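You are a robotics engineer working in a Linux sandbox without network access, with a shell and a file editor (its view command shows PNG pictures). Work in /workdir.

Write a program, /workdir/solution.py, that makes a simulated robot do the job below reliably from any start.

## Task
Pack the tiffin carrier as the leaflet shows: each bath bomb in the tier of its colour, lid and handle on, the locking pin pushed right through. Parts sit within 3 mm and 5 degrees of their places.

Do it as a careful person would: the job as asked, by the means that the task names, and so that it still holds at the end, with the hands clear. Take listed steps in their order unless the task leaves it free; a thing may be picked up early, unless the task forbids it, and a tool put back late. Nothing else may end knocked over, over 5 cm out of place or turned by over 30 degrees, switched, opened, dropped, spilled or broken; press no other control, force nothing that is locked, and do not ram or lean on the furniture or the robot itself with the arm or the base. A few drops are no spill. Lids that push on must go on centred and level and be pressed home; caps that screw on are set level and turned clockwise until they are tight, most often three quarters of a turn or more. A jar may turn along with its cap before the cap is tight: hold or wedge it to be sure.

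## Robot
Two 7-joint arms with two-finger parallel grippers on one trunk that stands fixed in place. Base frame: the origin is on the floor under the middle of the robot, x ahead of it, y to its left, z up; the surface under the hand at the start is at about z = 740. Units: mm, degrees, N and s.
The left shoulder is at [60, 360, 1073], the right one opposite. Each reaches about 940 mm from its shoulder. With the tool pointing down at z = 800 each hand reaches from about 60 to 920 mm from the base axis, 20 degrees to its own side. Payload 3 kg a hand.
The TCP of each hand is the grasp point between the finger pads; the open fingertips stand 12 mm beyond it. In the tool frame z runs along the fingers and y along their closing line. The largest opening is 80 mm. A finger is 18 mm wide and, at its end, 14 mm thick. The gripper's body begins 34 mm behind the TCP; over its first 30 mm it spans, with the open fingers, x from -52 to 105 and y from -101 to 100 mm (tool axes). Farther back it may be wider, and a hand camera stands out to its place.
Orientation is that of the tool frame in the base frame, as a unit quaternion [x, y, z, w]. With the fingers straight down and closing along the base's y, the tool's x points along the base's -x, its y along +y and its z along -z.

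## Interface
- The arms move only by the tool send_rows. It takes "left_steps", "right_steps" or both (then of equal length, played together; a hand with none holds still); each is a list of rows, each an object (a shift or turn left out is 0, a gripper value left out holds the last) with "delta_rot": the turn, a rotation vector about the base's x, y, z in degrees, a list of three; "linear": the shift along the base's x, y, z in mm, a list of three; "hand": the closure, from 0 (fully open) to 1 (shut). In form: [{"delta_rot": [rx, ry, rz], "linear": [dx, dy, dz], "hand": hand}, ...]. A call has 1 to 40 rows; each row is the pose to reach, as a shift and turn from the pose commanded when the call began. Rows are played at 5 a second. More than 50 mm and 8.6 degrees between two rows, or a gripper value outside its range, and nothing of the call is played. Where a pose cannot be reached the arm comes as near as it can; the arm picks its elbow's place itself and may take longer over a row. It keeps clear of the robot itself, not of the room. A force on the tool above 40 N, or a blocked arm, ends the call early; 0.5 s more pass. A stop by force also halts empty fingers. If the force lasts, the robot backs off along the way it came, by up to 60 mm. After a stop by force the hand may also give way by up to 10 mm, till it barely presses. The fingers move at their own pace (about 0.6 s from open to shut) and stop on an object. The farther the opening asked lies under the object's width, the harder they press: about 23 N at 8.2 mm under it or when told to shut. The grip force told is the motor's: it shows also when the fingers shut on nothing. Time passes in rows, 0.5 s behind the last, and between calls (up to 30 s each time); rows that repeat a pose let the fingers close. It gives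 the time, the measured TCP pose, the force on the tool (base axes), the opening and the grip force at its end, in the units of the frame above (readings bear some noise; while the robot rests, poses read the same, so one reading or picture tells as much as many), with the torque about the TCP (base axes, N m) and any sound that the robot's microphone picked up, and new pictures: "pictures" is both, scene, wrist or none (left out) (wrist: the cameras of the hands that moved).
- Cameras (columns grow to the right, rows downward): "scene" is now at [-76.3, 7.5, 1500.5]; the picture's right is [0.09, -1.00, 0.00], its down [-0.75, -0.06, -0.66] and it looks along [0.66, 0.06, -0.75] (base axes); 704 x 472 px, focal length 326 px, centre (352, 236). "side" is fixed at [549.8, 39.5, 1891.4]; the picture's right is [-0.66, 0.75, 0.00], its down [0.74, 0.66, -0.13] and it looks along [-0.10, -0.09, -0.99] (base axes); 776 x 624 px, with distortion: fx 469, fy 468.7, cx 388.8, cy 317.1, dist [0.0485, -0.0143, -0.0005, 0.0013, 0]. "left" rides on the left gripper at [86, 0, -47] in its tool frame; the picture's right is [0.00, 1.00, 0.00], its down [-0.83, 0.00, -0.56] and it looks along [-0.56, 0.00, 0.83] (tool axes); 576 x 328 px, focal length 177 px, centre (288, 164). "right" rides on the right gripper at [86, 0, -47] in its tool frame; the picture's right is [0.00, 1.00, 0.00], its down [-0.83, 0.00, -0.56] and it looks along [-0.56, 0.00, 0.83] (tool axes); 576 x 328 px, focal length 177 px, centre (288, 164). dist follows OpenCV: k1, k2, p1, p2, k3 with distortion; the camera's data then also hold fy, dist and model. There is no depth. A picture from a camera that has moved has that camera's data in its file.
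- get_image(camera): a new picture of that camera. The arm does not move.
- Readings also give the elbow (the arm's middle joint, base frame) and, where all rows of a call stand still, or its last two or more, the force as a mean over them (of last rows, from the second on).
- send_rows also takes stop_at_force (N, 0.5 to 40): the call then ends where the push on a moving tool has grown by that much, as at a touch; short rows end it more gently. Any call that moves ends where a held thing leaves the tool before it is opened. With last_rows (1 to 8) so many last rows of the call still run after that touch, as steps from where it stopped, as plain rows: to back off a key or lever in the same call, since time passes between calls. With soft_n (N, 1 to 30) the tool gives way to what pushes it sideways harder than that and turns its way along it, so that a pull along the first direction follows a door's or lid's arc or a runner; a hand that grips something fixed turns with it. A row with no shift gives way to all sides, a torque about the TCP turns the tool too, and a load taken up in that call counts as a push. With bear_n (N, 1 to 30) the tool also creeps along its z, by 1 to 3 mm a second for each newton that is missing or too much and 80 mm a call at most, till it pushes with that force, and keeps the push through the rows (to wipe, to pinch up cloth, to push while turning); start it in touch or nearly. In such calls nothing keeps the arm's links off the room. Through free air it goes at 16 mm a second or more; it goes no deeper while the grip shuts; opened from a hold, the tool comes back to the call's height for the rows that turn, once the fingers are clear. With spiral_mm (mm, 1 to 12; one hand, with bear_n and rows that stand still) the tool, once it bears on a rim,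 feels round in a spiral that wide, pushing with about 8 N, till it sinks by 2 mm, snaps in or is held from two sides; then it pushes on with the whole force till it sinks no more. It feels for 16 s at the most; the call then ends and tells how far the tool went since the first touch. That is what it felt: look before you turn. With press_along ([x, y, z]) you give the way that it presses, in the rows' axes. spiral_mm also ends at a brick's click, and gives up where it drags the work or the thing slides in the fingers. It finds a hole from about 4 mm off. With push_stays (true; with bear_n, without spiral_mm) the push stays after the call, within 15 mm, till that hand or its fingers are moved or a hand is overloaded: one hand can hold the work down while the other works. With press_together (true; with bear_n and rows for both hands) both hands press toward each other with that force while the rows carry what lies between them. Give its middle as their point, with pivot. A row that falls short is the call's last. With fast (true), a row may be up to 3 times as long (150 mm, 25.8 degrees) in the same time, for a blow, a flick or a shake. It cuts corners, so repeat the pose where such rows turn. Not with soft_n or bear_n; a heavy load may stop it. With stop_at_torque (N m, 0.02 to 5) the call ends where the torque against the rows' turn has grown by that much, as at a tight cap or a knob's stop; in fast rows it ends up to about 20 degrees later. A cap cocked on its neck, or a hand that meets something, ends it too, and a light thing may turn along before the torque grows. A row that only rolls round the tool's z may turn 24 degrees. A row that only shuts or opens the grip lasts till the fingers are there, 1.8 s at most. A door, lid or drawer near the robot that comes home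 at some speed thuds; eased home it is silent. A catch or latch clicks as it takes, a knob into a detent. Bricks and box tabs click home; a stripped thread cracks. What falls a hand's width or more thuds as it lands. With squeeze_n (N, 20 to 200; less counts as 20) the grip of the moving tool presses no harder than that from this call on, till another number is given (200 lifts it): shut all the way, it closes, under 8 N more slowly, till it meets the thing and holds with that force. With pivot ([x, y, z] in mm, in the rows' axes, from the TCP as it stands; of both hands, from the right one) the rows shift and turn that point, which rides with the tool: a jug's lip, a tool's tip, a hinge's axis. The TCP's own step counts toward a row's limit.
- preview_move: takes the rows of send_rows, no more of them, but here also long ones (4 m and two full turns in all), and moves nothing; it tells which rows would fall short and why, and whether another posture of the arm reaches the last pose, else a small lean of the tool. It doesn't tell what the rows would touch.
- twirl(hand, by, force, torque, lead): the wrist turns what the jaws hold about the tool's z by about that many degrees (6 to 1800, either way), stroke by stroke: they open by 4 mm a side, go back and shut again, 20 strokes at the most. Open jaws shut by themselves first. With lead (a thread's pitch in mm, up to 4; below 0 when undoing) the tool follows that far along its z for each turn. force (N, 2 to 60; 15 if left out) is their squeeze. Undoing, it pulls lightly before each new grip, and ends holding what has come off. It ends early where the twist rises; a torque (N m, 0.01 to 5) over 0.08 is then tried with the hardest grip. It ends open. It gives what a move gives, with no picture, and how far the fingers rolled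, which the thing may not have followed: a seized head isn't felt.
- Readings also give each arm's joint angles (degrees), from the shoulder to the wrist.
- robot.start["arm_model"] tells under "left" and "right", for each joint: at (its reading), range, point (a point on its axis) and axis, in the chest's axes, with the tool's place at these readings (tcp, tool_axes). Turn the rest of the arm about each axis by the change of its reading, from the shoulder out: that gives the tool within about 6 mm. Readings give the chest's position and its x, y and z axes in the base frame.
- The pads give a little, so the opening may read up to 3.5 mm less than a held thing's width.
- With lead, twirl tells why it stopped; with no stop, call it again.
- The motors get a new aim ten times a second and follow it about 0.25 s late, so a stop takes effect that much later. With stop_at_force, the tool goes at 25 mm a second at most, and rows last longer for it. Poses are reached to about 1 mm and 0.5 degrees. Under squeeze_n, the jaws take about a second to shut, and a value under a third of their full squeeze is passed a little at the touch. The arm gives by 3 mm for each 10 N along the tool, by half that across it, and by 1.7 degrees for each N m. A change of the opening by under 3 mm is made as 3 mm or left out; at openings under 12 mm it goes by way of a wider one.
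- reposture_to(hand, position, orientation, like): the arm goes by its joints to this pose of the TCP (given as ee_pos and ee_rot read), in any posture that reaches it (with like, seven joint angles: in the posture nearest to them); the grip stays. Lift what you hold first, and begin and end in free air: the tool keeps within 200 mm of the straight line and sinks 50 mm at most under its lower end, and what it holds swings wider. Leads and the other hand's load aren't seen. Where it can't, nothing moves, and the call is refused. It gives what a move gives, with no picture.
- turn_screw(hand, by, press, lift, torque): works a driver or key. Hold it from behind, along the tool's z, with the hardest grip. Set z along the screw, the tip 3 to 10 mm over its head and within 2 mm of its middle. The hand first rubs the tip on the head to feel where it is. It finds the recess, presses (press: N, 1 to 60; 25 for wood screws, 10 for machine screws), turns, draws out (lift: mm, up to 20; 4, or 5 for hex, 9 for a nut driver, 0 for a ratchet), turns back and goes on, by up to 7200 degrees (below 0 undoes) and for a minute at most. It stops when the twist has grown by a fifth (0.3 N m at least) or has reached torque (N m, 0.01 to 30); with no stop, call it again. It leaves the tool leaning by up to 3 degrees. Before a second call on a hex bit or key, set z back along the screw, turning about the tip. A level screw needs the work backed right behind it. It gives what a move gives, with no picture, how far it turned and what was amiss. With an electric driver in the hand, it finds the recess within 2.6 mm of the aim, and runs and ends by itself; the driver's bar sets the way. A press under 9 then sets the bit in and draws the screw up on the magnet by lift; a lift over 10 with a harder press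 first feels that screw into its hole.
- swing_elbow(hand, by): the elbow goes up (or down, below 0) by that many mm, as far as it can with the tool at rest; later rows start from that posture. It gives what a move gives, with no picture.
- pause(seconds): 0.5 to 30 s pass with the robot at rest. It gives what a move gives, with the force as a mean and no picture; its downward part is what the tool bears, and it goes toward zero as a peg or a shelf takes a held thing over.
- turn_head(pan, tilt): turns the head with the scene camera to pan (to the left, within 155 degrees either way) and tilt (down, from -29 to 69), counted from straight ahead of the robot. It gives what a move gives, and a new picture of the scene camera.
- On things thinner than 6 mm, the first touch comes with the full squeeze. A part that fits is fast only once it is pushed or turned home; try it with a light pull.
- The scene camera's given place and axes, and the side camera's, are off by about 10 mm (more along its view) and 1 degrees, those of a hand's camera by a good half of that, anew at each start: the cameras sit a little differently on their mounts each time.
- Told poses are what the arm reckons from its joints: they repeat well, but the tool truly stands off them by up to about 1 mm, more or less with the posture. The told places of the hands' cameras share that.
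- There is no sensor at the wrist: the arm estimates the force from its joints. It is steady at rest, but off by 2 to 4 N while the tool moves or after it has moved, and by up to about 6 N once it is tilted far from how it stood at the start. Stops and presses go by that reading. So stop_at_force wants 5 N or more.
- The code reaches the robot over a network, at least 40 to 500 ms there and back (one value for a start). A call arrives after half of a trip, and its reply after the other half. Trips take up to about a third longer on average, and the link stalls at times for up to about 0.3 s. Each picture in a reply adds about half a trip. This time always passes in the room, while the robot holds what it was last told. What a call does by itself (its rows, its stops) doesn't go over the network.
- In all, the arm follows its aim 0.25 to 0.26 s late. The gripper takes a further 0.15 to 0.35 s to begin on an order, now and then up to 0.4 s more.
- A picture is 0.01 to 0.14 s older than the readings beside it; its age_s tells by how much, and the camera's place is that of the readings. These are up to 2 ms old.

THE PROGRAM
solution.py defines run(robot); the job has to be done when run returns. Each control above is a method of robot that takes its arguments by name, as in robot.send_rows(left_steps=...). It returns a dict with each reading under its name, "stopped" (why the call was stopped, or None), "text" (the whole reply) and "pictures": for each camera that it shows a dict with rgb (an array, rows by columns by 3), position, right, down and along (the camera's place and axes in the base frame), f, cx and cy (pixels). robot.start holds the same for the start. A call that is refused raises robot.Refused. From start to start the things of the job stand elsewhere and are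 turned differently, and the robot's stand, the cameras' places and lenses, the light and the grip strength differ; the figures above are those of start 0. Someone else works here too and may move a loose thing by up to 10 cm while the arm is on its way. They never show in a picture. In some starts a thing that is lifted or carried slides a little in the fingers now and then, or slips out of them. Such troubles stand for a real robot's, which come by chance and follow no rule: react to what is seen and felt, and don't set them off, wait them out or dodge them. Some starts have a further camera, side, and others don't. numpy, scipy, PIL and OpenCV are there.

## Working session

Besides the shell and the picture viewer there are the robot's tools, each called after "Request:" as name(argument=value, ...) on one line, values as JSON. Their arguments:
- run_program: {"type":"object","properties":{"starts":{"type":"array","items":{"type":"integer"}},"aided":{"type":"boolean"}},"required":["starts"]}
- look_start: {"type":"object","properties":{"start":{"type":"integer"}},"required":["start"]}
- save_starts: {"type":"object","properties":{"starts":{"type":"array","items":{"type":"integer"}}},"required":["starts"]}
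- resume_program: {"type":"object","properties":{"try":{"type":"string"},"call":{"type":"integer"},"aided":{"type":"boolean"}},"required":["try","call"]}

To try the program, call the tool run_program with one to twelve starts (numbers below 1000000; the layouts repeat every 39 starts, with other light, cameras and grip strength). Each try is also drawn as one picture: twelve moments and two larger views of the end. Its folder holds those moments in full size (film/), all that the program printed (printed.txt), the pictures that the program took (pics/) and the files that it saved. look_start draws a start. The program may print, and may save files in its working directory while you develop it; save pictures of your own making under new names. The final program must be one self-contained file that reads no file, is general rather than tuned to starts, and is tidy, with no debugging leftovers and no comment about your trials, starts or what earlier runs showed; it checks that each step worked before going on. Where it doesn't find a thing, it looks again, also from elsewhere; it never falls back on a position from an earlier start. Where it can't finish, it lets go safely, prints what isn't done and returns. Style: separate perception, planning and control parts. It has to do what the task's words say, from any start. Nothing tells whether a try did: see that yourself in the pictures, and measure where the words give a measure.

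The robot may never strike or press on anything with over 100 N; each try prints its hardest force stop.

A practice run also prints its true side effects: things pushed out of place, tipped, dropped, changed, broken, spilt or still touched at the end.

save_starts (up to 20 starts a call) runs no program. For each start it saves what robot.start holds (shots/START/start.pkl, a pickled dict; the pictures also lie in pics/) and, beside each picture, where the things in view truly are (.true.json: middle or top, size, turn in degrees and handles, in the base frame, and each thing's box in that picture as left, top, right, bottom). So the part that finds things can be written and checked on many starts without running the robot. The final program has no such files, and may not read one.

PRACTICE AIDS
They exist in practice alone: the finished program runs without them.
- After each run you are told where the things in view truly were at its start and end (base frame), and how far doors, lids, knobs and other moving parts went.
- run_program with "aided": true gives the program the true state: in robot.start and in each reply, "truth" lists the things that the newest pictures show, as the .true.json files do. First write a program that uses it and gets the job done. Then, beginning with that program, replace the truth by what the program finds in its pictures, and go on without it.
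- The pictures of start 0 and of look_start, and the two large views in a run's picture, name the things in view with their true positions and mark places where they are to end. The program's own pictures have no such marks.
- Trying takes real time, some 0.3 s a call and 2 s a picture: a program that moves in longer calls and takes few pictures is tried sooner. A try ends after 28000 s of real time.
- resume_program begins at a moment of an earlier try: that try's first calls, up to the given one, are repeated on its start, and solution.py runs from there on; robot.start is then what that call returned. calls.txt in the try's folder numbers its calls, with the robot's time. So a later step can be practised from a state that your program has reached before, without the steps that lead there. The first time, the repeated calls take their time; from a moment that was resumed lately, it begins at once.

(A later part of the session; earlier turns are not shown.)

```bash
cd /workdir; cat src/d_*.py src/e_*.py src/f_*.py
```

```text
# ======================================================================================
# Planning
# ======================================================================================

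class Kinematics:
    """One arm's geometry. Of the postures that reach a pose it takes the one with the least twist in the arm."""

    TWISTS = np.array([0, 0, 2, 0, 1, 0]) * 1e-3

    def __init__(self, model, chest):
        self.readings, self.ranges = np.array(model["at"]), np.array(model["range"])
        self.points, self.axes = carry(chest, model["point"]), unit(model["axis"]) @ chest[:3, :3].T
        self.tool = chest @ pose(model["tcp"], Rotation.from_matrix(np.transpose(model["tool_axes"])).as_matrix())
        # Short of the stops, of a stretched elbow and of a flipped wrist. Close to its shoulder the arm gains
        # a little beyond the elbow's stop by swinging the elbow out.
        self.usable = np.clip(self.ranges + ((0, 0), (0, 0), (0, 0), (0, 5), (0, 0), (10, 0), (10, -10)),
                              np.array([-130, -80, -70, 38, -100, -90, -360])[:, None],
                              np.array([130, 85, 70, 180, 100, 150, 360])[:, None])

    def forward(self, joints):
        """For each row of joint angles: the tool's pose, and each joint's place and axis."""
        turn, offset = np.tile(np.eye(3), (len(joints), 1, 1)), np.zeros((len(joints), 3))
        points, axes = [], []
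        for point, axis, change in zip(self.points, self.axes, (joints - self.readings).T):
            points.append(turn @ point + offset)
            axes.append(turn @ axis)
            turn = turn @ Rotation.from_rotvec(np.outer(change, axis), degrees=True).as_matrix()
            offset = points[-1] - turn @ point
        frames = np.tile(np.eye(4), (len(joints), 1, 1))
        frames[:, :3, :3], frames[:, :3, 3] = turn, offset
        return frames @ self.tool, np.stack(points, 1), np.stack(axes, 1)

    def solve(self, targets):
        """The joint angles for each tool pose, and the strain: 0 at ease, rising near a limit, infinite beyond."""
        targets = np.array(targets)
        joints = np.tile([0.0, 15, 0, 105, 0, 60, 0], (len(targets), 1))
        joints[:, 0] = bearing((targets[:, :3, 3] - self.points[0]).T) * self.axes[0, 2]
        for _ in range(20):
            tools, points, axes = self.forward(joints)
            error = np.hstack([targets[:, :3, 3] - tools[:, :3, 3], 200 * (targets[:, :3, 2] - tools[:, :3, 2])])
            slopes = np.radians(np.dstack([np.cross(axes, tools[:, None, :3, 3] - points),
                                           200 * np.cross(axes, tools[:, None, :3, 2])]))[:, :6]
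            stiffness = slopes @ slopes.transpose(0, 2, 1) + np.diag(self.TWISTS + 1e-3)
            step = np.linalg.solve(stiffness, slopes @ error[..., None] - (self.TWISTS * joints[:, :6])[..., None])[..., 0]
            joints[:, :6] += step / np.maximum(1, np.abs(step).max(1, keepdims=True) / 20)
        have, want = tools[:, :3, 0], targets[:, :3, 0]
        roll = np.degrees(np.arctan2((np.cross(have, want) * axes[:, 6]).sum(1), (have * want).sum(1)))
        joints[:, 6] = wrap(roll - self.ranges[6].mean()) + self.ranges[6].mean()
        margins = np.minimum(joints - self.usable[:, 0], self.usable[:, 1] - joints)
        strain = np.clip(1 - margins / (30, 25, 40, 22, 50, 20, 35), 0, 1) ** 2 @ (4, 4, 4, 12, 4, 4, 4)
        return joints, np.where((norm(error, axis=1) < 1) & (margins > 0).all(1), strain, np.inf)

    def spheres(self, joints):
        """Balls around the column (3), the upper arm (4), the forearm and wrist (8) and the hand, as centres and radii."""
        tools, points, axes = self.forward(np.atleast_2d(joints))
        shoulder, elbow, wrist = points[:, 0], points[:, 3], points[:, 4]
        centres = [shoulder - Z * drop for drop in (280, 190, 100)]
        centres += [shoulder + (elbow - shoulder) * t for t in (0, 0.33, 0.66, 1)]
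        # Toward the wrist the forearm swings out to the robot's middle.
        forearm = [(0.2, 0, 72), (0.4, 25, 68), (0.6, 70, 50), (0.8, 82, 48), (1, 80, 54), (1, 40, 54), (1, 0, 54)]
        inward = axes[:, 5] * -np.sign(self.points[0, 1])
        centres += [elbow + (wrist - elbow) * t + inward * side for t, side, _ in forearm]
        centres += [(wrist + tools[:, :3] @ (0, 0, -220, 1)) / 2]
        hand = [(0, 0, -255, 55), (0, 0, -195, 55), (0, 0, -130, 55), (0, -65, -130, 42), (0, 0, -65, 55),
                (0, 72, -65, 46), (0, -72, -65, 46), (88, 0, -66, 30), (0, 28, -10, 34), (0, -28, -10, 34)]
        centres += [tools[:, :3] @ (*ball[:3], 1) for ball in hand]
        return np.stack(centres, 1), np.array([85] * 7 + [ball[2] for ball in forearm] + [54] + [ball[3] for ball in hand])


def leg(start, end, step=35.0, winding=0):
    """Poses along the straight way. It turns about the vertical the short way round, or with winding the long way."""
    *_, z, w = Rotation.from_matrix(end[:3, :3] @ start[:3, :3].T).as_quat()
    yaw = wrap(np.degrees(2 * np.arctan2(z, w)))
    yaw -= 360 * winding * np.sign(yaw)
    lean, way = difference(spin(Z, -yaw) @ end, start)[3:], end[:3, 3] - start[:3, 3]
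    count = int(max(norm(way) / step, (abs(yaw) + norm(lean)) / 8)) + 1
    return [pose(start[:3, 3] + way * t, (spin(Z, yaw * t) @ spin(lean, t) @ start)[:3, :3])
            for t in np.arange(1, count + 1) / count]



Step = namedtuple("Step", "part target ways free tolerance press", defaults=(1.0,))
Step.__doc__ = """A part goes to its seat on a target (None: the table) along one of the ways, each a list of stops in the
target's frame. At the first stops it is still free, and is aligned within the tolerance; from there it goes straight
on, guided by the target, and is pressed so many mm beyond its seat."""
LIFT = 35  # how far a part is first raised


def ways_along(part, *paths):
    return [[stop @ twin for stop in path] for path in paths for twin in part.twins]


def leaflet_steps(scene):
    """The job's steps in their order."""
    def stacking(part, level):
        # A part enters between the uprights from the side, with its lugs over their tops, and then goes down.
        seat, entry = FRAME_RIM - TIER_FOOT + level * (TIER_RIM - TIER_FOOT), UPRIGHT_TOP - LUG_BOTTOM + 5
        sinking = [shift(z=height) for height in (entry, entry - 15, seat)]
        paths = [[shift(0, side * 70, entry + 25)] + sinking for side in (1, -1)]
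        return Step(part, scene.frame, ways_along(part, *paths), 2, 1.5)

    steps = []
    for level, (bomb, tier) in enumerate(zip(scene.bombs, scene.tiers)):
        lowering = [shift(z=height) for height in (TIER_RIM + 24, TIER_FLOOR)]
        steps += [Step(bomb, tier, ways_along(bomb, lowering), 1, 1.2, -1), stacking(tier, level)]
    capping = [shift(z=height) for height in (UPRIGHT_TOP + 15, UPRIGHT_TOP + 3, UPRIGHT_TOP - 8, HANDLE_SEAT)]
    depths = (-18, -3, 14, 45, 80, SHAFT)
    threading = [[end @ shift(depth - SHAFT - SOCKET_FACE, 0, UPRIGHT_HOLE) for depth in depths] for end in TWOFOLD]
    return steps + [stacking(scene.lid, len(scene.tiers)),
                    Step(scene.handle, scene.frame, ways_along(scene.handle, capping), 2, 1.0),
                    Step(scene.pin, scene.frame, ways_along(scene.pin, *threading), 2, 0.8)]


def offset(part, placed, wanted):
    """How far a part is from a pose, in mm at its farthest corner."""
    return norm(carry(placed, part.corners) - carry(wanted, part.corners), axis=1).max()


def seating(step):
    """How far a part that lies on its target is from its seat, in mm and degrees."""
    misses = np.array([difference(step.part.pose, way[-1]) for way in step.ways])
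    if len(step.part.twins) > 2:  # a turn about its own axis makes no odds
        axis = difference(step.part.twins[1], step.part.twins[0])[3:]
        misses[:, 3:] = np.cross(misses[:, 3:], unit(axis))
    return min(norm(misses.reshape(-1, 2, 3), axis=2), key=sum)


def parking(hand):
    return from_above((400, 430 if hand == "left" else -430, 1330))


def survey_poses(hand):
    side = 1 if hand == "left" else -1
    spots = ((400, 330, 0), (520, 400, -70), (620, 200, -170), (540, 80, -90), (440, 40, 10), (520, 130, 80))
    return [from_above((x, side * y, TABLE + 320), side * yaw) for x, y, yaw in spots]


def facing(point, yaw, tilt, distance):
    """The tool's pose from which its camera looks at a point, along that bearing."""
    tool = from_above((0, 0, 0), yaw, tilt)
    return pose(point - carry(tool @ CAMERA, Z * distance)) @ tool


def other(hand):
    return HANDS[hand == "left"]


def backed_off(tool, distance=55):
    return tool @ shift(z=-distance)


def label(tool):
    return (tool.round(2) + 0.0).tobytes()


class Room:
    """A snapshot of all that one arm has to keep clear of."""

    def __init__(self, kinematics, points, other_arm):
        self.kinematics, self.points = kinematics, points
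        centres, radii = other_arm
        self.other_centres, self.other_radii = centres.reshape(-1, 3), np.tile(radii, len(centres))
        self.tall_points = points[points[:, 2] > TABLE + 60][::3]
        self.postures, self.ratings = {}, {}

    def gap(self, solids, frames, enough=30.0, least=-np.inf):
        """The smallest distance to the table or a thing, up to enough. It ends early once that falls under least."""
        corners, result = np.vstack([solid.corners for solid in solids]), enough
        for frame in frames:
            outline = carry(frame, corners)
            result = min(result, outline[:, 2].min() - TABLE)
            near = ((self.points > outline.min(0) - enough) & (self.points < outline.max(0) + enough)).all(1)
            local = carry(inv(frame), self.points[near])
            for solid in solids:
                close = local[norm(local - solid.centre, axis=1) < solid.radius + result]
                result = solid.distance(close).min(initial=result)
            if result < least:
                break
        return result

    def link_gap(self, joints):
        """The smallest distance of the links to the other arm and to tall things, and of the hand to its column."""
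        centres, radii = self.kinematics.spheres(joints)
        to_other = norm(centres[:, 4:, None] - self.other_centres, axis=-1) - radii[4:, None] - self.other_radii
        to_column = norm(centres[:, 15:, None] - centres[:, None, :4], axis=-1) - radii[15:, None] - radii[:4]
        to_things = norm(centres[:, 9:15, None] - self.tall_points, axis=-1) - radii[9:15, None]
        return min(to_other.min(), to_column.min(), to_things.min(initial=np.inf))

    def crowding(self, tool, joints, opening):
        """A cost for how little room the hand and the arm have at a pose; infinite if they touch anything."""
        key = label(tool), opening
        if key not in self.ratings:
            gaps = np.array([self.gap(fingers(opening), [tool]), self.gap(PALM, [tool]) - 3, self.link_gap(joints) - 5])
            self.ratings[key] = np.inf if gaps.min() <= 0 else np.clip(1 - gaps / (8, 20, 30), 0, 1) ** 2 @ (3, 5, 3)
        return self.ratings[key]

    def best(self, options):
        """Rates options of (handicap, tool poses, openings). Gives the cheapest one's index and its cost."""
        labels = [[label(tool) for tool in tools] for _, tools, _ in options]
        unsolved = {key: tool for keys, option in zip(labels, options) for key, tool in zip(keys, option[1])
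                    if key not in self.postures}
        if unsolved:
            self.postures.update(zip(unsolved, np.column_stack(self.kinematics.solve(list(unsolved.values())))))
        postures = [np.array([self.postures[key] for key in keys]) for keys in labels]
        floors = [option[0] + rows[:, 7].max() + rows[:, 7].mean() + np.ptp(rows[:, 6]) / 180
                  for option, rows in zip(options, postures)]
        choice, cost = None, np.inf
        for index in np.argsort(floors):
            if floors[index] >= cost:
                break
            worst = 0.0
            for tool, joints, opening in zip(options[index][1], postures[index][:, :7], options[index][2]):
                worst = max(worst, self.crowding(tool, joints, opening))
                if floors[index] + worst >= cost:
                    break
            else:
                choice, cost = index, floors[index] + worst
        return choice, cost

    def passable(self, poses, solids, margin):
        joints, strain = self.kinematics.solve(poses)
        return (np.isfinite(strain).all() and np.abs(np.diff(joints, axis=0)).max(initial=0) < 40
                and self.link_gap(joints) > 0 and self.gap(solids, poses, margin + 1, margin) >= margin)

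    def route(self, start, end, solids, margins=(30, 15, 5)):
        """Legs that lead straight up, across and straight down, as low as leaves a margin; None if there are none."""
        rises = sorted(itertools.product((0, 40, 90, 150, 220, 300), repeat=2), key=lambda pair: sum(pair) + max(pair))
        lowest = min(0.0, self.gap(solids, [start]) - 1, self.gap(solids, [end]) - 1)
        for margin, (up, down), winding in itertools.product(margins, rises, (0, 1)):
            top_start, top_end = shift(z=up) @ start, shift(z=down) @ end
            across = leg(top_start, top_end, winding=winding)
            if not self.passable([top_start] + across, solids, margin):
                continue
            rise, sink = leg(start, top_start) if up else [], leg(top_end, end) if down else []
            if all(self.passable(poses, solids, lowest) for poses in (rise[1:], sink) if poses):
                return [poses for poses in (rise, across, sink) if poses]
        return None


class Planner:
    """Chooses viewpoints and routes from the robot's readings and the scene as it is believed to be."""

    def __init__(self, rig, scene):
        self.rig, self.scene = rig, scene
        chest = pose(rig.reading["chest position"], np.transpose(rig.reading["chest axes"]))
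        self.kinematics = {hand: Kinematics(rig.arm_model[hand], chest) for hand in HANDS}

    def posture(self, hand, tool):
        return self.kinematics[hand].solve([tool])[0][0]

    def obstacles(self, without):
        """Points on all things but those that the given thing or hand carries."""
        clouds = [carry(thing.placed(self.rig.tools), thing.cloud) for thing in self.scene.known() if without not in thing.lineage]
        return np.vstack([np.zeros((0, 3))] + clouds)

    def room(self, hand, without=None, parked=True):
        """What the hand has to keep clear of, with the other arm parked or where it is."""
        mate = other(hand)
        joints = self.posture(mate, parking(mate)) if parked else self.rig.joints(mate)
        return Room(self.kinematics[hand], self.obstacles(without or hand), self.kinematics[mate].spheres(joints))

    def route(self, hand, end):
        solids, load = hand_solids(self.rig.openings[hand]), self.scene.held()
        if load and load.parent == hand:
            solids = solids + [Solid("load", carry(load.pose, load.corners))]
        return self.room(hand, parked=False).route(self.rig.tools[hand], end, solids)

    def goal(self, step, stop):
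        """Where the part is at a stop, in the base frame."""
        return stop if step.target is None else step.target.placed(self.rig.tools) @ stop

    def taking(self, step, failed):
        """What to take next for the step, with which hand and how. If the step's target stands badly, it is that."""
        for part in (step.part, step.target):
            handling = Handling(self, step, part)
            for aim in handling.aims() if part.grasps else ():
                choice = handling.grasp_for(aim, failed)
                if choice:
                    return part, *choice
        return None

    def putting(self, step, grasp):
        """Where to put the part in hand for the step, or with no step just anywhere, and along which way."""
        handling = Handling(self, step, self.scene.held())
        for aim in handling.aims() if step else handling.lay_bys():
            way = handling.way_for(aim, grasp)
            if way:
                return aim, way
        return None

    def viewpoints(self, hands, point, yaws, tilts, distances):
        """Yields hands and poses that look at a point along about these bearings. Earlier values are preferred."""
        for hand in hands:
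            room = self.room(hand)
            for yaw in yaws:
                choices = itertools.product(*map(enumerate, ((0, 30, -30, 60, -60), tilts, distances)))
                options = [(i / 2 + j + 1.5 * k, [facing(point, yaw + turn, tilt, distance)], [80])
                           for (i, turn), (j, tilt), (k, distance) in choices]
                index = room.best(options)[0]
                if index is not None:
                    yield hand, options[index][1][0]

    def close_ups(self, hand):
        """Yields poses for pictures from close by: of two plain parts, each from two sides."""
        scene, handy = self.scene, (500, 200 if hand == "left" else -200, TABLE)
        points = [carry(part.pose, Z * 20) for part in (*scene.tiers, scene.lid, scene.bombs[0]) if part.known]
        for point in sorted(points, key=lambda point: norm(point - handy))[:2]:
            yield from self.viewpoints([hand], point, (-70, 70), (0, 15), (125, 150, 200))

    def lookouts(self, point):
        """Yields hands and poses from which to seek a thing: around the point if there is one, then over all the table.

        While a hand holds something, only that hand looks."""
        load = self.scene.held()
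        hands = [load.parent] if load else HANDS if point is None or point[1] > 0 else HANDS[::-1]
        if point is not None:
            yield from self.viewpoints(hands, point, (0, 100, -100), (0,), (300, 380))
        for hand in hands:
            for tool in survey_poses(hand):
                yield hand, tool


class Handling:
    """Weighs how a part can be taken and put down for a step: on its seat, or first on a lay-by on the table."""

    def __init__(self, planner, step, part):
        self.planner, self.step, self.part = planner, step, part
        self.rooms = {hand: planner.room(hand, part) for hand in HANDS}

    def placing(self, aim, way, grip, grasp):
        """The tool's poses and openings that take the part, held so, along a way and let go of it."""
        tools = [self.planner.goal(aim, stop) @ grip for stop in way]
        widths = [round(grasp.width)] * len(tools) + [round(grasp.width + grasp.release)] * 2
        return tools + [tools[-1], backed_off(tools[-1])], widths

    def grasp_for(self, aim, failed=()):
        """The hand and the grasp with which the part is best taken for the aim; None if there is none."""
        placed, options, grasps = self.part.placed(self.planner.rig.tools), [], []
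        for grasp in self.part.grasps:
            tool = placed @ grasp.tool
            if tool[2, 2] < -0.4 and min(carry(tool, solid.corners)[:, 2].min() for solid in hand_solids(grasp.opening)) > TABLE:
                taking = [tool, backed_off(tool), shift(z=LIFT) @ tool]
                handicap = grasp.cost + 5 * sum(tried is grasp for tried in failed)
                for way in aim.ways:
                    tools, openings = self.placing(aim, way, grasp.tool, grasp)
                    options.append((handicap, taking + tools, [round(grasp.opening)] * 3 + openings))
                    grasps.append(grasp)
        choices = {hand: room.best(options) for hand, room in self.rooms.items()}
        hand = min(HANDS, key=lambda hand: choices[hand][1])
        return None if choices[hand][0] is None else (hand, grasps[choices[hand][0]])

    def way_for(self, aim, grasp):
        """The best way for the part as it now sits in the hand; None if there is none."""
        hand, options = self.part.parent, []
        for way in aim.ways:
            tools, openings = self.placing(aim, way, inv(self.part.pose), grasp)
            turn = norm(difference(tools[0], self.planner.rig.tools[hand])[3:])
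            options.append((turn / 180, tools, [max(0, opening - 5) for opening in openings]))
        index = self.rooms[hand].best(options)[0]
        return None if index is None else aim.ways[index]

    def lay_bys(self):
        """Yields aims that set the part down on free spots of the table, those between the two arms first."""
        part, spots = self.part, np.mgrid[340:700:20, -300:301:20].reshape(2, -1).T
        middle = (part.corners.min(0) + part.corners.max(0)) / 2
        room = KDTree(self.planner.obstacles(part)[::5, :2]).query(spots)[0] - norm(part.corners - middle, axis=1).max()
        costs = np.where(room > 20, norm((spots - (480, 0)) / (2, 1), axis=1) - 3 * np.minimum(room, 70), np.inf)
        yaws = range(0, 1 if part.twins is ROUND else 180 if part.twins is TWOFOLD else 360, 45)
        for _ in range(8):
            if np.isinf(costs.min()):
                return
            spot = spots[costs.argmin()]
            costs[norm(spots - spot, axis=1) < 70] = np.inf
            for stance, yaw in itertools.product(part.stances, yaws):
                turned = spin(Z, yaw) @ stance
                placed = shift(*(spot - carry(turned, middle)[:2]), TABLE) @ turned
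                yield Step(part, None, ways_along(part, [shift(z=LIFT) @ placed, placed]), 1, 3, 0)

    def serves(self, lay_by):
        """Whether the step could be done with the part, which may be the step's target, on that lay-by."""
        step, part, before = self.step, self.part, (self.part.parent, self.part.pose)
        part.parent, part.pose = None, lay_by.ways[0][-1]
        handling = self if part is step.part else Handling(self.planner, step, step.part)
        choice = handling.grasp_for(step)
        part.parent, part.pose = before
        return choice is not None

    def aims(self):
        if self.part is self.step.part:
            yield self.step
        yield from filter(self.serves, self.lay_bys())
# ======================================================================================
# Control
# ======================================================================================

class Trouble(Exception):
    """A step didn't go as planned."""


class Rig:
    """The robot's arms, grippers and hand cameras."""

    def __init__(self, robot):
        self.robot, self.reading, self.arm_model = robot, robot.start, robot.start["arm_model"]
        self.aims = self.tools  # the commanded poses, from which rows are counted
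        self.eyes = {hand: Eye() for hand in HANDS}

    @property
    def tools(self):
        return {hand: pose(self.reading[f"{hand}_ee_pos"], Rotation.from_quat(self.reading[f"{hand}_ee_rot"]).as_matrix())
                for hand in HANDS}

    @property
    def openings(self):
        return {hand: self.reading[f"{hand}_grip_width"] for hand in HANDS}

    def joints(self, hand):
        return np.array(self.reading[f"{hand}_joint angles"])

    def miss(self, hand, target):
        """How far the tool is from a pose, in mm and in degrees."""
        return norm(difference(target, self.tools[hand]).reshape(2, 3), axis=1)

    def view(self, hand):
        picture = self.robot.get_image(camera=hand)["pictures"][hand]
        return View(picture, self.eyes[hand], hand, self.tools, self.openings)

    def follow(self, hand, poses, **options):
        """Plays the poses. Gives False if the move was stopped."""
        poses = leg(self.aims[hand], poses[0]) + poses[1:]
        for first in range(0, len(poses), 20):
            chunk = poses[first:first + 20]
            steps = [difference(target, self.aims[hand]) for target in chunk + chunk[-1:]]
            rows = [{"linear": step[:3].tolist(), "delta_rot": step[3:].tolist()} for step in steps]
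            self.reading = self.robot.send_rows(**{f"{hand}_steps": rows}, **options)
            if self.reading["stopped"]:
                self.aims[hand] = self.tools[hand]
                return False
            self.aims[hand] = chunk[-1]
        return True

    def slide(self, hand, target, guard=None):
        """Goes straight to a pose; with a guard slowly, and no farther than to a touch of that force."""
        options = {} if guard is None else {"stop_at_force": guard}
        step = 20 if guard is None else max(5, self.miss(hand, target)[0] / 19)
        return self.follow(hand, leg(self.aims[hand], target, step), **options)

    def trim(self, hand, target, tolerance=(0.8, 0.5)):
        """In free air, takes out what is left between the tool and a pose close by."""
        for _ in range(3):
            if (self.miss(hand, target) <= tolerance).all():
                break
            self.aims[hand] = self.tools[hand]
            self.slide(hand, target)

    def travel(self, hand, legs):
        for poses in legs:
            if not self.follow(hand, poses):
                raise Trouble(f"the {hand} arm was stopped on its way: {self.reading['stopped']}")
            if (self.miss(hand, poses[-1]) > (8, 3)).any():
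                raise Trouble(f"the {hand} arm fell short")
        self.trim(hand, legs[-1][-1])

    def grip(self, hand, opening):
        """Drives the fingers to an opening, or against what is between them. Gives the opening reached."""
        self.reading = self.robot.send_rows(**{f"{hand}_steps": [{"hand": 1 - opening / 80}] * 7})
        return self.openings[hand]

    def release(self, hand, widening):
        """Opens the fingers by so much. If they stall, they are shut and opened anew."""
        width = self.openings[hand]
        for extra in (0, 0, 0.5, 1, 4):
            if self.grip(hand, width + widening + extra) > width + 0.65 * widening:
                return
            self.grip(hand, 0)
        raise Trouble(f"the {hand} hand doesn't open")

    def reposture(self, hand, joints):
        """Brings the arm into the posture nearest to these joint angles, and the tool back to where it is."""
        tool = self.tools[hand]
        try:
            self.reading = self.robot.reposture_to(hand=hand, position=tool[:3, 3].tolist(), like=joints.tolist(),
                                                   orientation=Rotation.from_matrix(tool[:3, :3]).as_quat().tolist())
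        except self.robot.Refused:
            return
        self.aims[hand] = self.tools[hand]
```

```bash
cd /workdir; cat src/g_*.py; cat dev/tail.py dev/build.py dev/x1.py dev/lg.sh dev/show.py dev/common.py
```

```text
# ======================================================================================
# The job
# ======================================================================================

GUARD = 8.0  # the force at which a move near other things ends
SEATED = (2.3, 3.5)  # mm and degrees


class Packer:
    """Works through the steps, and decides each move from what was last seen and felt."""

    def __init__(self, robot):
        self.rig, self.scene = Rig(robot), Scene()
        self.planner, self.steps = Planner(self.rig, self.scene), leaflet_steps(self.scene)
        self.grasp = None  # by which the part in hand was taken
        self.failed_grasps = []
        self.astray = {}  # things that aren't where they were, each with the point around which to seek it

    # ---- Moving about

    def go(self, hand, tool):
        legs = self.planner.route(hand, tool)
        if legs is None:
            raise Trouble(f"the {hand} hand has no free way")
        try:
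            self.rig.travel(hand, legs)
        finally:
            if self.scene.held(hand):
                self.check_hold(self.scene.held(hand))

    def park(self, hand):
        if self.rig.miss(hand, parking(hand))[0] > 10:
            self.go(hand, parking(hand))
            posture = self.planner.posture(hand, parking(hand))
            if not self.scene.held(hand) and np.abs(posture - self.rig.joints(hand)).max() > 35:
                self.rig.reposture(hand, posture)

    def visit(self, hand, tool):
        self.park(other(hand))
        self.go(hand, tool)

    def placed(self, thing):
        return thing.placed(self.rig.tools)

    # ---- Looking

    def survey(self):
        """Looks over the table with both hands, finds all things and learns how the cameras sit."""
        scene, views = self.scene, []
        for hand in HANDS:
            self.park(hand)
        for hand, tool in self.planner.lookouts(None):
            self.visit(hand, tool)
            views.append(self.rig.view(hand))
        plain = [part for part in (*scene.tiers, *scene.bombs, scene.lid) if scene.find(views, part, least=0.15)]
        scene.fit(views, plain, (6, 4, 2.5, 2), calibrate=True)
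        for thing in scene.things:
            if not scene.find(views, thing) and thing in scene.parts:
                self.astray[thing] = self.placed(thing)[:3, 3] if thing.known else None
        for hand in reversed(HANDS):
            for tool in self.planner.close_ups(hand):
                self.visit(hand, tool)
                views.append(self.rig.view(hand))
        scene.fit(views, [part for part in scene.parts if part not in self.astray], (4, 2.5, 1.5), calibrate=True)

    def seek(self, thing):
        """Looks for a thing from one place after another, till two pictures agree on it."""
        around, views = self.astray[thing], []
        for hand, tool in self.planner.lookouts(around):
            self.visit(hand, tool)
            views.append(self.rig.view(hand))
            if len(views) > 1 and self.scene.find(views[-6:], thing, around if len(views) < 5 else None):
                del self.astray[thing]
                return
        raise Trouble(f"the {thing} is nowhere to be seen")

    def lose(self, thing):
        """Notes that a thing has to be sought on the table."""
        self.astray[thing] = np.r_[self.placed(thing)[:2, 3], TABLE]
        thing.put(self.placed(thing), None, self.rig.tools)
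        raise Trouble(f"the {thing} isn't where it was")

    def check_hold(self, part):
        if abs(self.rig.openings[part.parent] - self.grasp.width) > max(2.5, 0.4 * self.grasp.width):
            self.lose(part)

    def measure(self, views, things):
        """Measures the things, and makes sure that their neighbours are still in place."""
        scene = self.scene
        for thing in scene.track(views, things):
            if thing.parent in HANDS:
                if not scene.find_in_hand(views, thing):
                    raise Trouble(f"the {thing} can't be made out in the hand")
            elif thing.parent is not None or not scene.find(views[-1:], thing, self.placed(thing)[:3, 3]):
                self.lose(thing)
        for thing in scene.parts:
            if thing.known and thing.parent is None and thing not in things and thing not in self.astray:
                share, length = scene.support(views[-1:], thing, 3)
                if length > 40 and share < SEEN / 2:
                    self.lose(thing)

    # ---- Taking and placing

    def pick(self, step):
        part, rig = step.part, self.rig
        plans = (self.planner.choose_grasp(aim, self.placed(part), self.failed_grasps)
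                 for aim in itertools.chain([step], self.planner.lay_bys(step)))
        hand, grasp = next(filter(None, plans), (None, None))
        if hand is None:
            raise Trouble(f"no hand can take the {part}")
        planned = self.placed(part)
        rig.grip(hand, grasp.opening)
        self.visit(hand, backed_off(planned @ grasp.tool))
        views = []
        for distance in (25, 0, 0):
            views.append(rig.view(hand))
            self.measure(views[-1:], [part])
            if offset(part, self.placed(part), planned) > (8 if distance else 3):
                rig.slide(hand, backed_off(planned @ grasp.tool))
                raise Trouble(f"the {part} has moved")
            self.scene.fit(views, [part], (2,))
            planned = self.placed(part)
            target = backed_off(planned @ grasp.tool, distance)
            if rig.miss(hand, target)[0] > 1 and not rig.slide(hand, target, GUARD):
                self.failed_grasps.append(grasp)
                rig.slide(hand, backed_off(target))
                raise Trouble(f"the hand met something on its way to the {part}")
        if abs(rig.grip(hand, 0) - grasp.width) > 2.5:
            self.failed_grasps.append(grasp)
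            rig.grip(hand, grasp.opening)
            rig.slide(hand, backed_off(target))
            raise Trouble(f"the fingers missed the {part}")
        self.grasp, part.parent = grasp, hand
        part.pose = part.gripped = inv(grasp.tool)
        rig.slide(hand, shift(z=LIFT) @ target)
        self.check_hold(part)
        self.measure([rig.view(hand)], [part])

    def astray_from(self, step, stop, hands):
        """Measures the held part and its target in the same pictures. Gives how far the part is from a stop."""
        self.check_hold(step.part)
        self.measure([self.rig.view(hand) for hand in hands], [thing for thing in step[:2] if thing])
        return offset(step.part, self.placed(step.part), self.planner.goal(step, stop))

    def align(self, step, stop, hands):
        part, rig = step.part, self.rig
        for leeway in (1, 1, 1.2, 1.5, 2, 2):
            if self.astray_from(step, stop, hands) < step.tolerance * leeway:
                return
            rig.aims[part.parent] = rig.tools[part.parent]
            if not rig.slide(part.parent, self.planner.goal(step, stop) @ inv(part.pose), GUARD):
                break
        raise Trouble(f"the {part} can't be aligned")

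    def post_watcher(self, step, way):
        """Puts the other hand where its camera sees the way from the side."""
        hand, watcher = step.part.parent, other(step.part.parent)
        tools = self.planner.placing(step, way, inv(step.part.pose), self.grasp)[0]
        seat = self.planner.goal(step, way[-1])
        yaws = [bearing(seat[:, 0]) + side * angle for angle in (75, 60, 90, 45) for side in (1, -1)]
        tool = self.planner.viewpoint(watcher, seat[:3, 3], yaws, (35, 25, 15), (170, 200, 240, 300), tools)
        if tool is None:
            return [hand]
        self.rig.grip(watcher, 80)
        self.go(watcher, tool)
        return [hand, watcher]

    def insert(self, step, way, hands):
        """Takes the held part along its way. If it catches on something, it is taken back to the first stop."""
        part, hand, rig, passed = step.part, step.part.parent, self.rig, []
        try:
            for index, stop in enumerate(way):
                goal = self.planner.goal(step, stop)
                if index:
                    passed.append(rig.aims[hand])
                    guided = goal @ inv(self.planner.goal(step, way[index - 1])) @ rig.aims[hand]
                    rig.slide(hand, goal @ inv(part.pose) if index < step.free else guided, GUARD)
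                if index < step.free:
                    self.align(step, stop, hands)
                elif self.astray_from(step, stop, hands) > 4:
                    raise Trouble(f"the {part} is caught")
        except Trouble:
            for tool in passed[::-1] if part.parent == hand else ():
                rig.slide(hand, tool, 2 * GUARD)
            raise

    def place(self, step, way):
        part, hand, rig = step.part, step.part.parent, self.rig
        self.visit(hand, self.planner.goal(step, way[0]) @ inv(part.pose))
        hands = self.post_watcher(step, way) if step.watched else [hand]
        self.insert(step, way, hands)
        rig.release(hand, self.grasp.release)
        tool, placed = rig.tools[hand], self.placed(part)
        if step.target in self.scene.tiers:  # there is so little room that the bomb or the tier may come along
            rig.slide(hand, backed_off(tool, 10))
            if rig.grip(hand, 40) > 44:
                raise Trouble(f"the {part} stayed in the fingers")
        part.put(placed, step.target, rig.tools)
        rig.slide(hand, backed_off(tool))
        self.measure([rig.view(hand) for hand in hands], [thing for thing in step[:2] if thing])

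    def deliver(self, step):
        """Takes the held part to its seat, or else to where it can be taken anew."""
        for aim in itertools.chain([step], self.planner.lay_bys(step)):
            way = self.planner.choose_way(aim, self.grasp)
            if way:
                return self.place(aim, way)
        raise Trouble(f"the {step.part} can't be put anywhere")

    # ---- The whole

    @staticmethod
    def done(step):
        return step.part.parent is step.target and (seating(step) < SEATED).all()

    def advance(self, step):
        if self.astray:
            self.seek(next(iter(self.astray)))
        elif step.part.parent in HANDS:
            self.deliver(step)
        else:
            self.pick(step)

    def work(self):
        self.survey()
        for step in self.steps:
            for _ in range(6):
                if self.done(step):
                    break
                try:
                    self.advance(step)
                except Trouble as trouble:
                    pass
            else:
                raise Trouble("gave up")
        for hand in HANDS:
            self.park(hand)


def run(robot):
    Packer(robot).work()


# ---------------- development instrumentation ----------------
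import time as _time, traceback as _tb, pickle as _pk, base64 as _b64, functools as _ft
np.set_printoptions(suppress=True, linewidth=200, precision=1)
_LOG = open("log.txt", "w"); _N = {"calls": 0, "pics": 0}; _P = []; _VIEWS = []
def _log(*a): print(f"[{_N['calls']}]", *a, file=_LOG, flush=True)
class _Count:
    def __init__(s, r): s._r = r; s.start = r.start; s.Refused = r.Refused
    def __getattr__(s, n):
        f = getattr(s._r, n)
        def g(**k):
            _N["calls"] += 1; out = f(**k)
            if n == "get_image": _N["pics"] += 1
            if out.get("stopped"): _log("  STOPPED", n, out["stopped"][:90])
            if out.get("truth"): _N["truth"] = out["truth"]
            m = [l for l in out.get("text", "").splitlines() if "sound" in l.lower() or "heard" in l.lower()]
            if m: _log("  SOUND", m)
            return out
        return g
def _wrap(cls, name, before=None, after=None):
    f = getattr(cls, name)
    @_ft.wraps(f)
    def g(self, *a, **k):
        if before: before(self, *a, **k)
        t = _time.process_time(); r = f(self, *a, **k)
        if after: after(self, r, _time.process_time() - t, *a, **k)
        return r
    setattr(cls, name, g)
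def _rel(t):
    p = _P[0]
    if t.parent in HANDS: return f"{t}@{t.parent} slip {difference(t.pose @ p.grasp.tool, np.eye(4))}"
    return f"{t}@{t.parent} {t.pose[:3,3]} yaw {bearing(t.pose[:,0]):.1f} tilt {angle_between(t.pose[:3,2],Z):.1f}"
def _state(p):
    return dict(things={t.name: (str(t.parent), t.pose) for t in p.scene.things}, eyes={h: (e.correction, e.table_hues) for h, e in p.rig.eyes.items()},
                grasp=p.grasp and tuple(p.grasp), model=p.rig.arm_model, calls=_N["calls"], chest=(p.rig.reading["chest position"], p.rig.reading["chest axes"]))
def _save(p): _pk.dump(_state(p), open(f"state{_N['calls']}.pkl", "wb"))
def _restore(p, st):
    by = {t.name: t for t in p.scene.things}; by.update({"None": None, "left": "left", "right": "right"})
    for n, (par, po) in st["things"].items(): by[n].parent, by[n].pose, by[n].gripped = by[par], po, po
    for h, (c, hu) in st["eyes"].items(): p.rig.eyes[h].correction, p.rig.eyes[h].table_hues = c, hu
    p.grasp = st["grasp"] and Grasp(*st["grasp"]); _N["calls"] = st["calls"]
def _view_after(s, v, t, hand):
    v.index = _N["pics"]; _VIEWS.append(dict(index=v.index, hand=hand, tools=v.tools, openings=v.openings, calls=_N["calls"], before=_state(_P[0])))
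def _measure_after(s, r, t, views, things):
    _log("    pic", [v.index for v in views], f"{t:.1f}s", " | ".join(f"{_rel(x)} sup %.2f/%d" % s.scene.support(views, x) for x in things))
    for v in views: _VIEWS[v.index - 1]["after"] = _state(s)
def _slide_after(s, r, t, hand, target, guard=None):
    if guard: _log("    slide", r, "miss", difference(target, s.tools[hand]), "F", np.array(s.reading[hand + "_contact_force"]))
_wrap(Rig, "view", after=_view_after)
_wrap(Rig, "slide", after=_slide_after)
_wrap(Rig, "grip", after=lambda s, r, t, h, o: _log("    grip", h, round(o, 1), "->", r, s.reading[h + "_grasp_force"]))
_wrap(Rig, "reposture", after=lambda s, r, t, h, j: _log("    reposture", h, s.joints(h)))
_wrap(Packer, "measure", after=_measure_after)
_wrap(Packer, "go", after=lambda s, r, t, h, tool: _log("  go", h, tool[:3, 3].round(), f"{t:.1f}s", s.rig.miss(h, tool), s.rig.joints(h).round().astype(int), "dq", np.abs(s.rig.joints(h) - s.planner.posture(h, tool)).max().round()))
_wrap(Packer, "advance", before=lambda s, st: (_save(s), _log("ADVANCE", st.part, st.part.parent, list(s.astray))), after=lambda s, r, t, st: _log(f"  cpu {t:.0f}s", seating(st) if st.part.parent is st.target else ""))
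_wrap(Packer, "align", before=lambda s, st, stop, *a: _log("  align", stop[:3, 3]), after=lambda s, r, t, st, stop, *a: _log("    left", difference(s.planner.goal(st, stop), s.placed(st.part))))
_wrap(Packer, "lose", before=lambda s, t: _log("  LOSE", t))
_wrap(Scene, "find_in_hand", after=lambda s, r, t, v, p: _log("    FIND_IN_HAND", p, r))
_wrap(Packer, "survey", after=lambda s, r, t: _log(f"survey {t:.0f}s", *[difference(e.correction, np.eye(4)) for e in s.rig.eyes.values()], *["\n   " + _rel(x) for x in s.scene.known()]))
_init = Trouble.__init__
def _ti(s, *a): _init(s, *a); _log("  TROUBLE", *a); _N.setdefault("troubles", []).append(f"{_N['calls']}:{a[0]}")
Trouble.__init__ = _ti
def run(robot):
    st = _pk.loads(_b64.b64decode(RESUME)) if RESUME else None
    r = _Count(robot)
    if st: r.start = dict(robot.start, arm_model=st["model"])
    if st and "left_ee_pos" not in r.start: r.start.update(robot.pause(seconds=0.5))
    p = Packer(r); _P.append(p)
    if st: _restore(p, st); p.survey = lambda: None
    try: (experiment if "experiment" in globals() else Packer.work)(p)
    except Exception: _log(*[l for l in _tb.format_exc().splitlines() if 'File' in l][-4:]); print("EXC", _tb.format_exc().splitlines()[-1][:150])
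    _pk.dump(_VIEWS, open("views.pkl", "wb")); _save(p)
    print("calls", _N["calls"], "pics", _N["pics"], "troubles", _N.get("troubles", [])[:8])
_wrap(Planner, "route", after=lambda s, r, t, h, e: r and _log("    route", h, s.rig.tools[h][:3, 3].round(), *[l[-1][:3, 3].round() for l in r]))
import sys,glob,base64,pickle
# build.py final | dev [state.pkl] [experiment.py]
s="".join(open(f).read() for f in sorted(glob.glob('/workdir/src/[a-z]_*.py')))
if sys.argv[1]=='dev':
    r=''
    for a in sys.argv[2:]:
        if a.endswith('.pkl'): r=base64.b64encode(open(a,'rb').read()).decode()
    s+=f"\nRESUME={r!r}\n"+open('/workdir/dev/tail.py').read()
    for a in sys.argv[2:]:
        if a.endswith('.py'): s+=open(a).read()
compile(s,'solution.py','exec'); open('/workdir/solution.py','w').write(s); print(len(s.splitlines()),'lines')
def experiment(p):
    print(p.rig.tools['right'][:3,3], p.rig.openings)
    sc=p.scene; sc.handle.pose=shift(z=164.5)@spin(Z,180)
    st=p.steps[-1]
    p.advance(st); p.advance(st)
#!/bin/bash
# lg.sh run from to : compact log
awk -v a=$2 -v b=$3 '{n=$1; gsub(/[][]/,"",n); if (n+0>=a && n+0<=b) print}' runs/$1/log.txt | sed -E 's/  +/ /g; s/bath //g; s/\[ /[/g; s/ \]/]/g; s/ [0-9.]+s / /; s/@None//g; s/ tilt 0.0//g; s/-0\. /0 /g; s/0\. /0 /g' | grep -v "${4:-slide True}" | cut -c1-${5:-190}
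# show.py run index[:thing,thing] ... [opts sc=2 cols=3 when=after full=1 raw=1]
exec(open('/workdir/dev/common.py').read())
def restore(sc,eyes,st):
    by={t.name:t for t in sc.things}; by.update({'None':None,'left':'left','right':'right'})
    for n,(par,po) in st['things'].items(): by[n].parent,by[n].pose,by[n].gripped=by[par],po,po
    for h,(c,hu) in st['eyes'].items(): eyes[h].correction,eyes[h].table_hues=c,hu
    return by
def load(run,i,when='after',sc=None,eyes=None):
    RR=pickle.load(open(f'runs/{run}/views.pkl','rb')); R=RR[i-1]
    fs=sorted((f for f in glob.glob(f'runs/{run}/pics/*.png') if re.search('left|right',f) and '/000_' not in f),key=lambda f:int(f.split('/')[-1].split('_')[0])); f=fs[i-1-len(RR)]
    if sc is None:
        sc=Scene(); eyes={h:Eye() for h in HANDS}; restore(sc,eyes,R.get(when,R['before']))
    j=json.load(open(f.replace('.png','.json'))); j['rgb']=np.array(Image.open(f).convert('RGB'))
    return View(j,eyes[R['hand']],R['hand'],R['tools'],R['openings']),sc,eyes
def named(sc,n): return [t for t in sc.things if all(w in t.name for w in n.split('_'))][0]
if __name__=='__main__' and 'show' in sys.argv[0]:
    o=dict(a.split('=') for a in sys.argv[2:] if '=' in a); ims=[]
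    for a in sys.argv[2:]:
        if '=' in a: continue
        i,*n=a.split(':'); v,sc,_=load(sys.argv[1],int(i),o.get('when','after'))
        th=[named(sc,x) for x in n[0].split(',')] if n else sc.known()
        if 'raw' in o: th=[]
        im=overlay(v,sc,th,sc=float(o.get('sc',2)),full=not n or 'full' in o,gain=float(o.get('gain',1.3)))
        if 'box' in o: im=im.crop([float(x)*float(o.get('sc',2)) for x in o['box'].split(',')])
        ImageDraw.Draw(im).text((2,2),i,fill=(255,255,0)); ims.append(im)
    sheet(ims,int(o.get('cols',3)))
import sys,glob,json,pickle,time,os,re
os.environ.setdefault('OMP_NUM_THREADS','1'); os.environ.setdefault('OPENBLAS_NUM_THREADS','1')
for f in sorted(glob.glob('/workdir/src/[a-f]_*.py')): exec(compile(open(f).read(),f,'exec'))
from PIL import Image, ImageDraw
cv2.setNumThreads(1)
np.set_printoptions(suppress=True,linewidth=200,precision=2)
MOUNT0=pose((85.8,0,-47.7),np.array([[0,1,0],[-0.8263,0,-0.5632],[-0.5632,0,0.8263]]).T)
def LV(f,eyes,opening=80):
    j=json.load(open(f.replace('.png','.json'))); j['rgb']=np.array(Image.open(f).convert('RGB')); h='left' if 'left' in f else 'right'
    v=View(j,eyes[h],h,{},{h:opening}); v.tools[h]=v.told@inv(MOUNT0); v.name=f; return v
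def truth(s):
    T={}
    for f in glob.glob(f'/workdir/shots/{s%39}/pics/*.true.json'):
        for t in json.load(open(f))['things']: T[t['name'].replace('tiffin ','')]=t
    return T
def summary(thing,placed):
    c=carry(placed,(thing.corners.min(0)+thing.corners.max(0))/2); return c,bearing(placed[:,0]),angle_between(placed[:3,2],Z)
def overlay(v,scene,things,sc=3,pad=12,gain=1.4,full=False):
    cs=[Contour(v,t,scene.known()) for t in things if t.known]; cs=[c for c in cs if len(c)]
    im=cv2.resize(np.clip(v.rgb*gain,0,255).astype(np.uint8),None,fx=sc,fy=sc,interpolation=cv2.INTER_CUBIC); A=[]
    for c in cs:
        px=v.project(carry(v.place(c.thing),c.local)); o,w=c.measure(2); A.append(px)
        for p,oo,ww in zip(px,o,w): cv2.circle(im,tuple(((p+.5)*sc-.5).round().astype(int)),1 if sc>1.6 else 0,(0,255,255) if ww>.25 and abs(oo)<1.3 else (255,0,0),-1)
    if A and not full:
        A=np.vstack(A); a=np.maximum((A.min(0)-pad)*sc,0).astype(int); b=((A.max(0)+pad)*sc).astype(int); im=im[a[1]:b[1],a[0]:b[0]]
    return Image.fromarray(im).rotate(180)
def sheet(ims,cols,out='/workdir/dev/m0.png'):
    rows=[ims[i:i+cols] for i in range(0,len(ims),cols)]
    W=Image.new('RGB',(max(sum(i.width+4 for i in r) for r in rows),sum(max(i.height for i in r)+4 for r in rows))); y=0
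    for r in rows:
        x=0
        for i in r: W.paste(i,(x,y)); x+=i.width+4
        y+=max(i.height for i in r)+4
    W.save(out)
```

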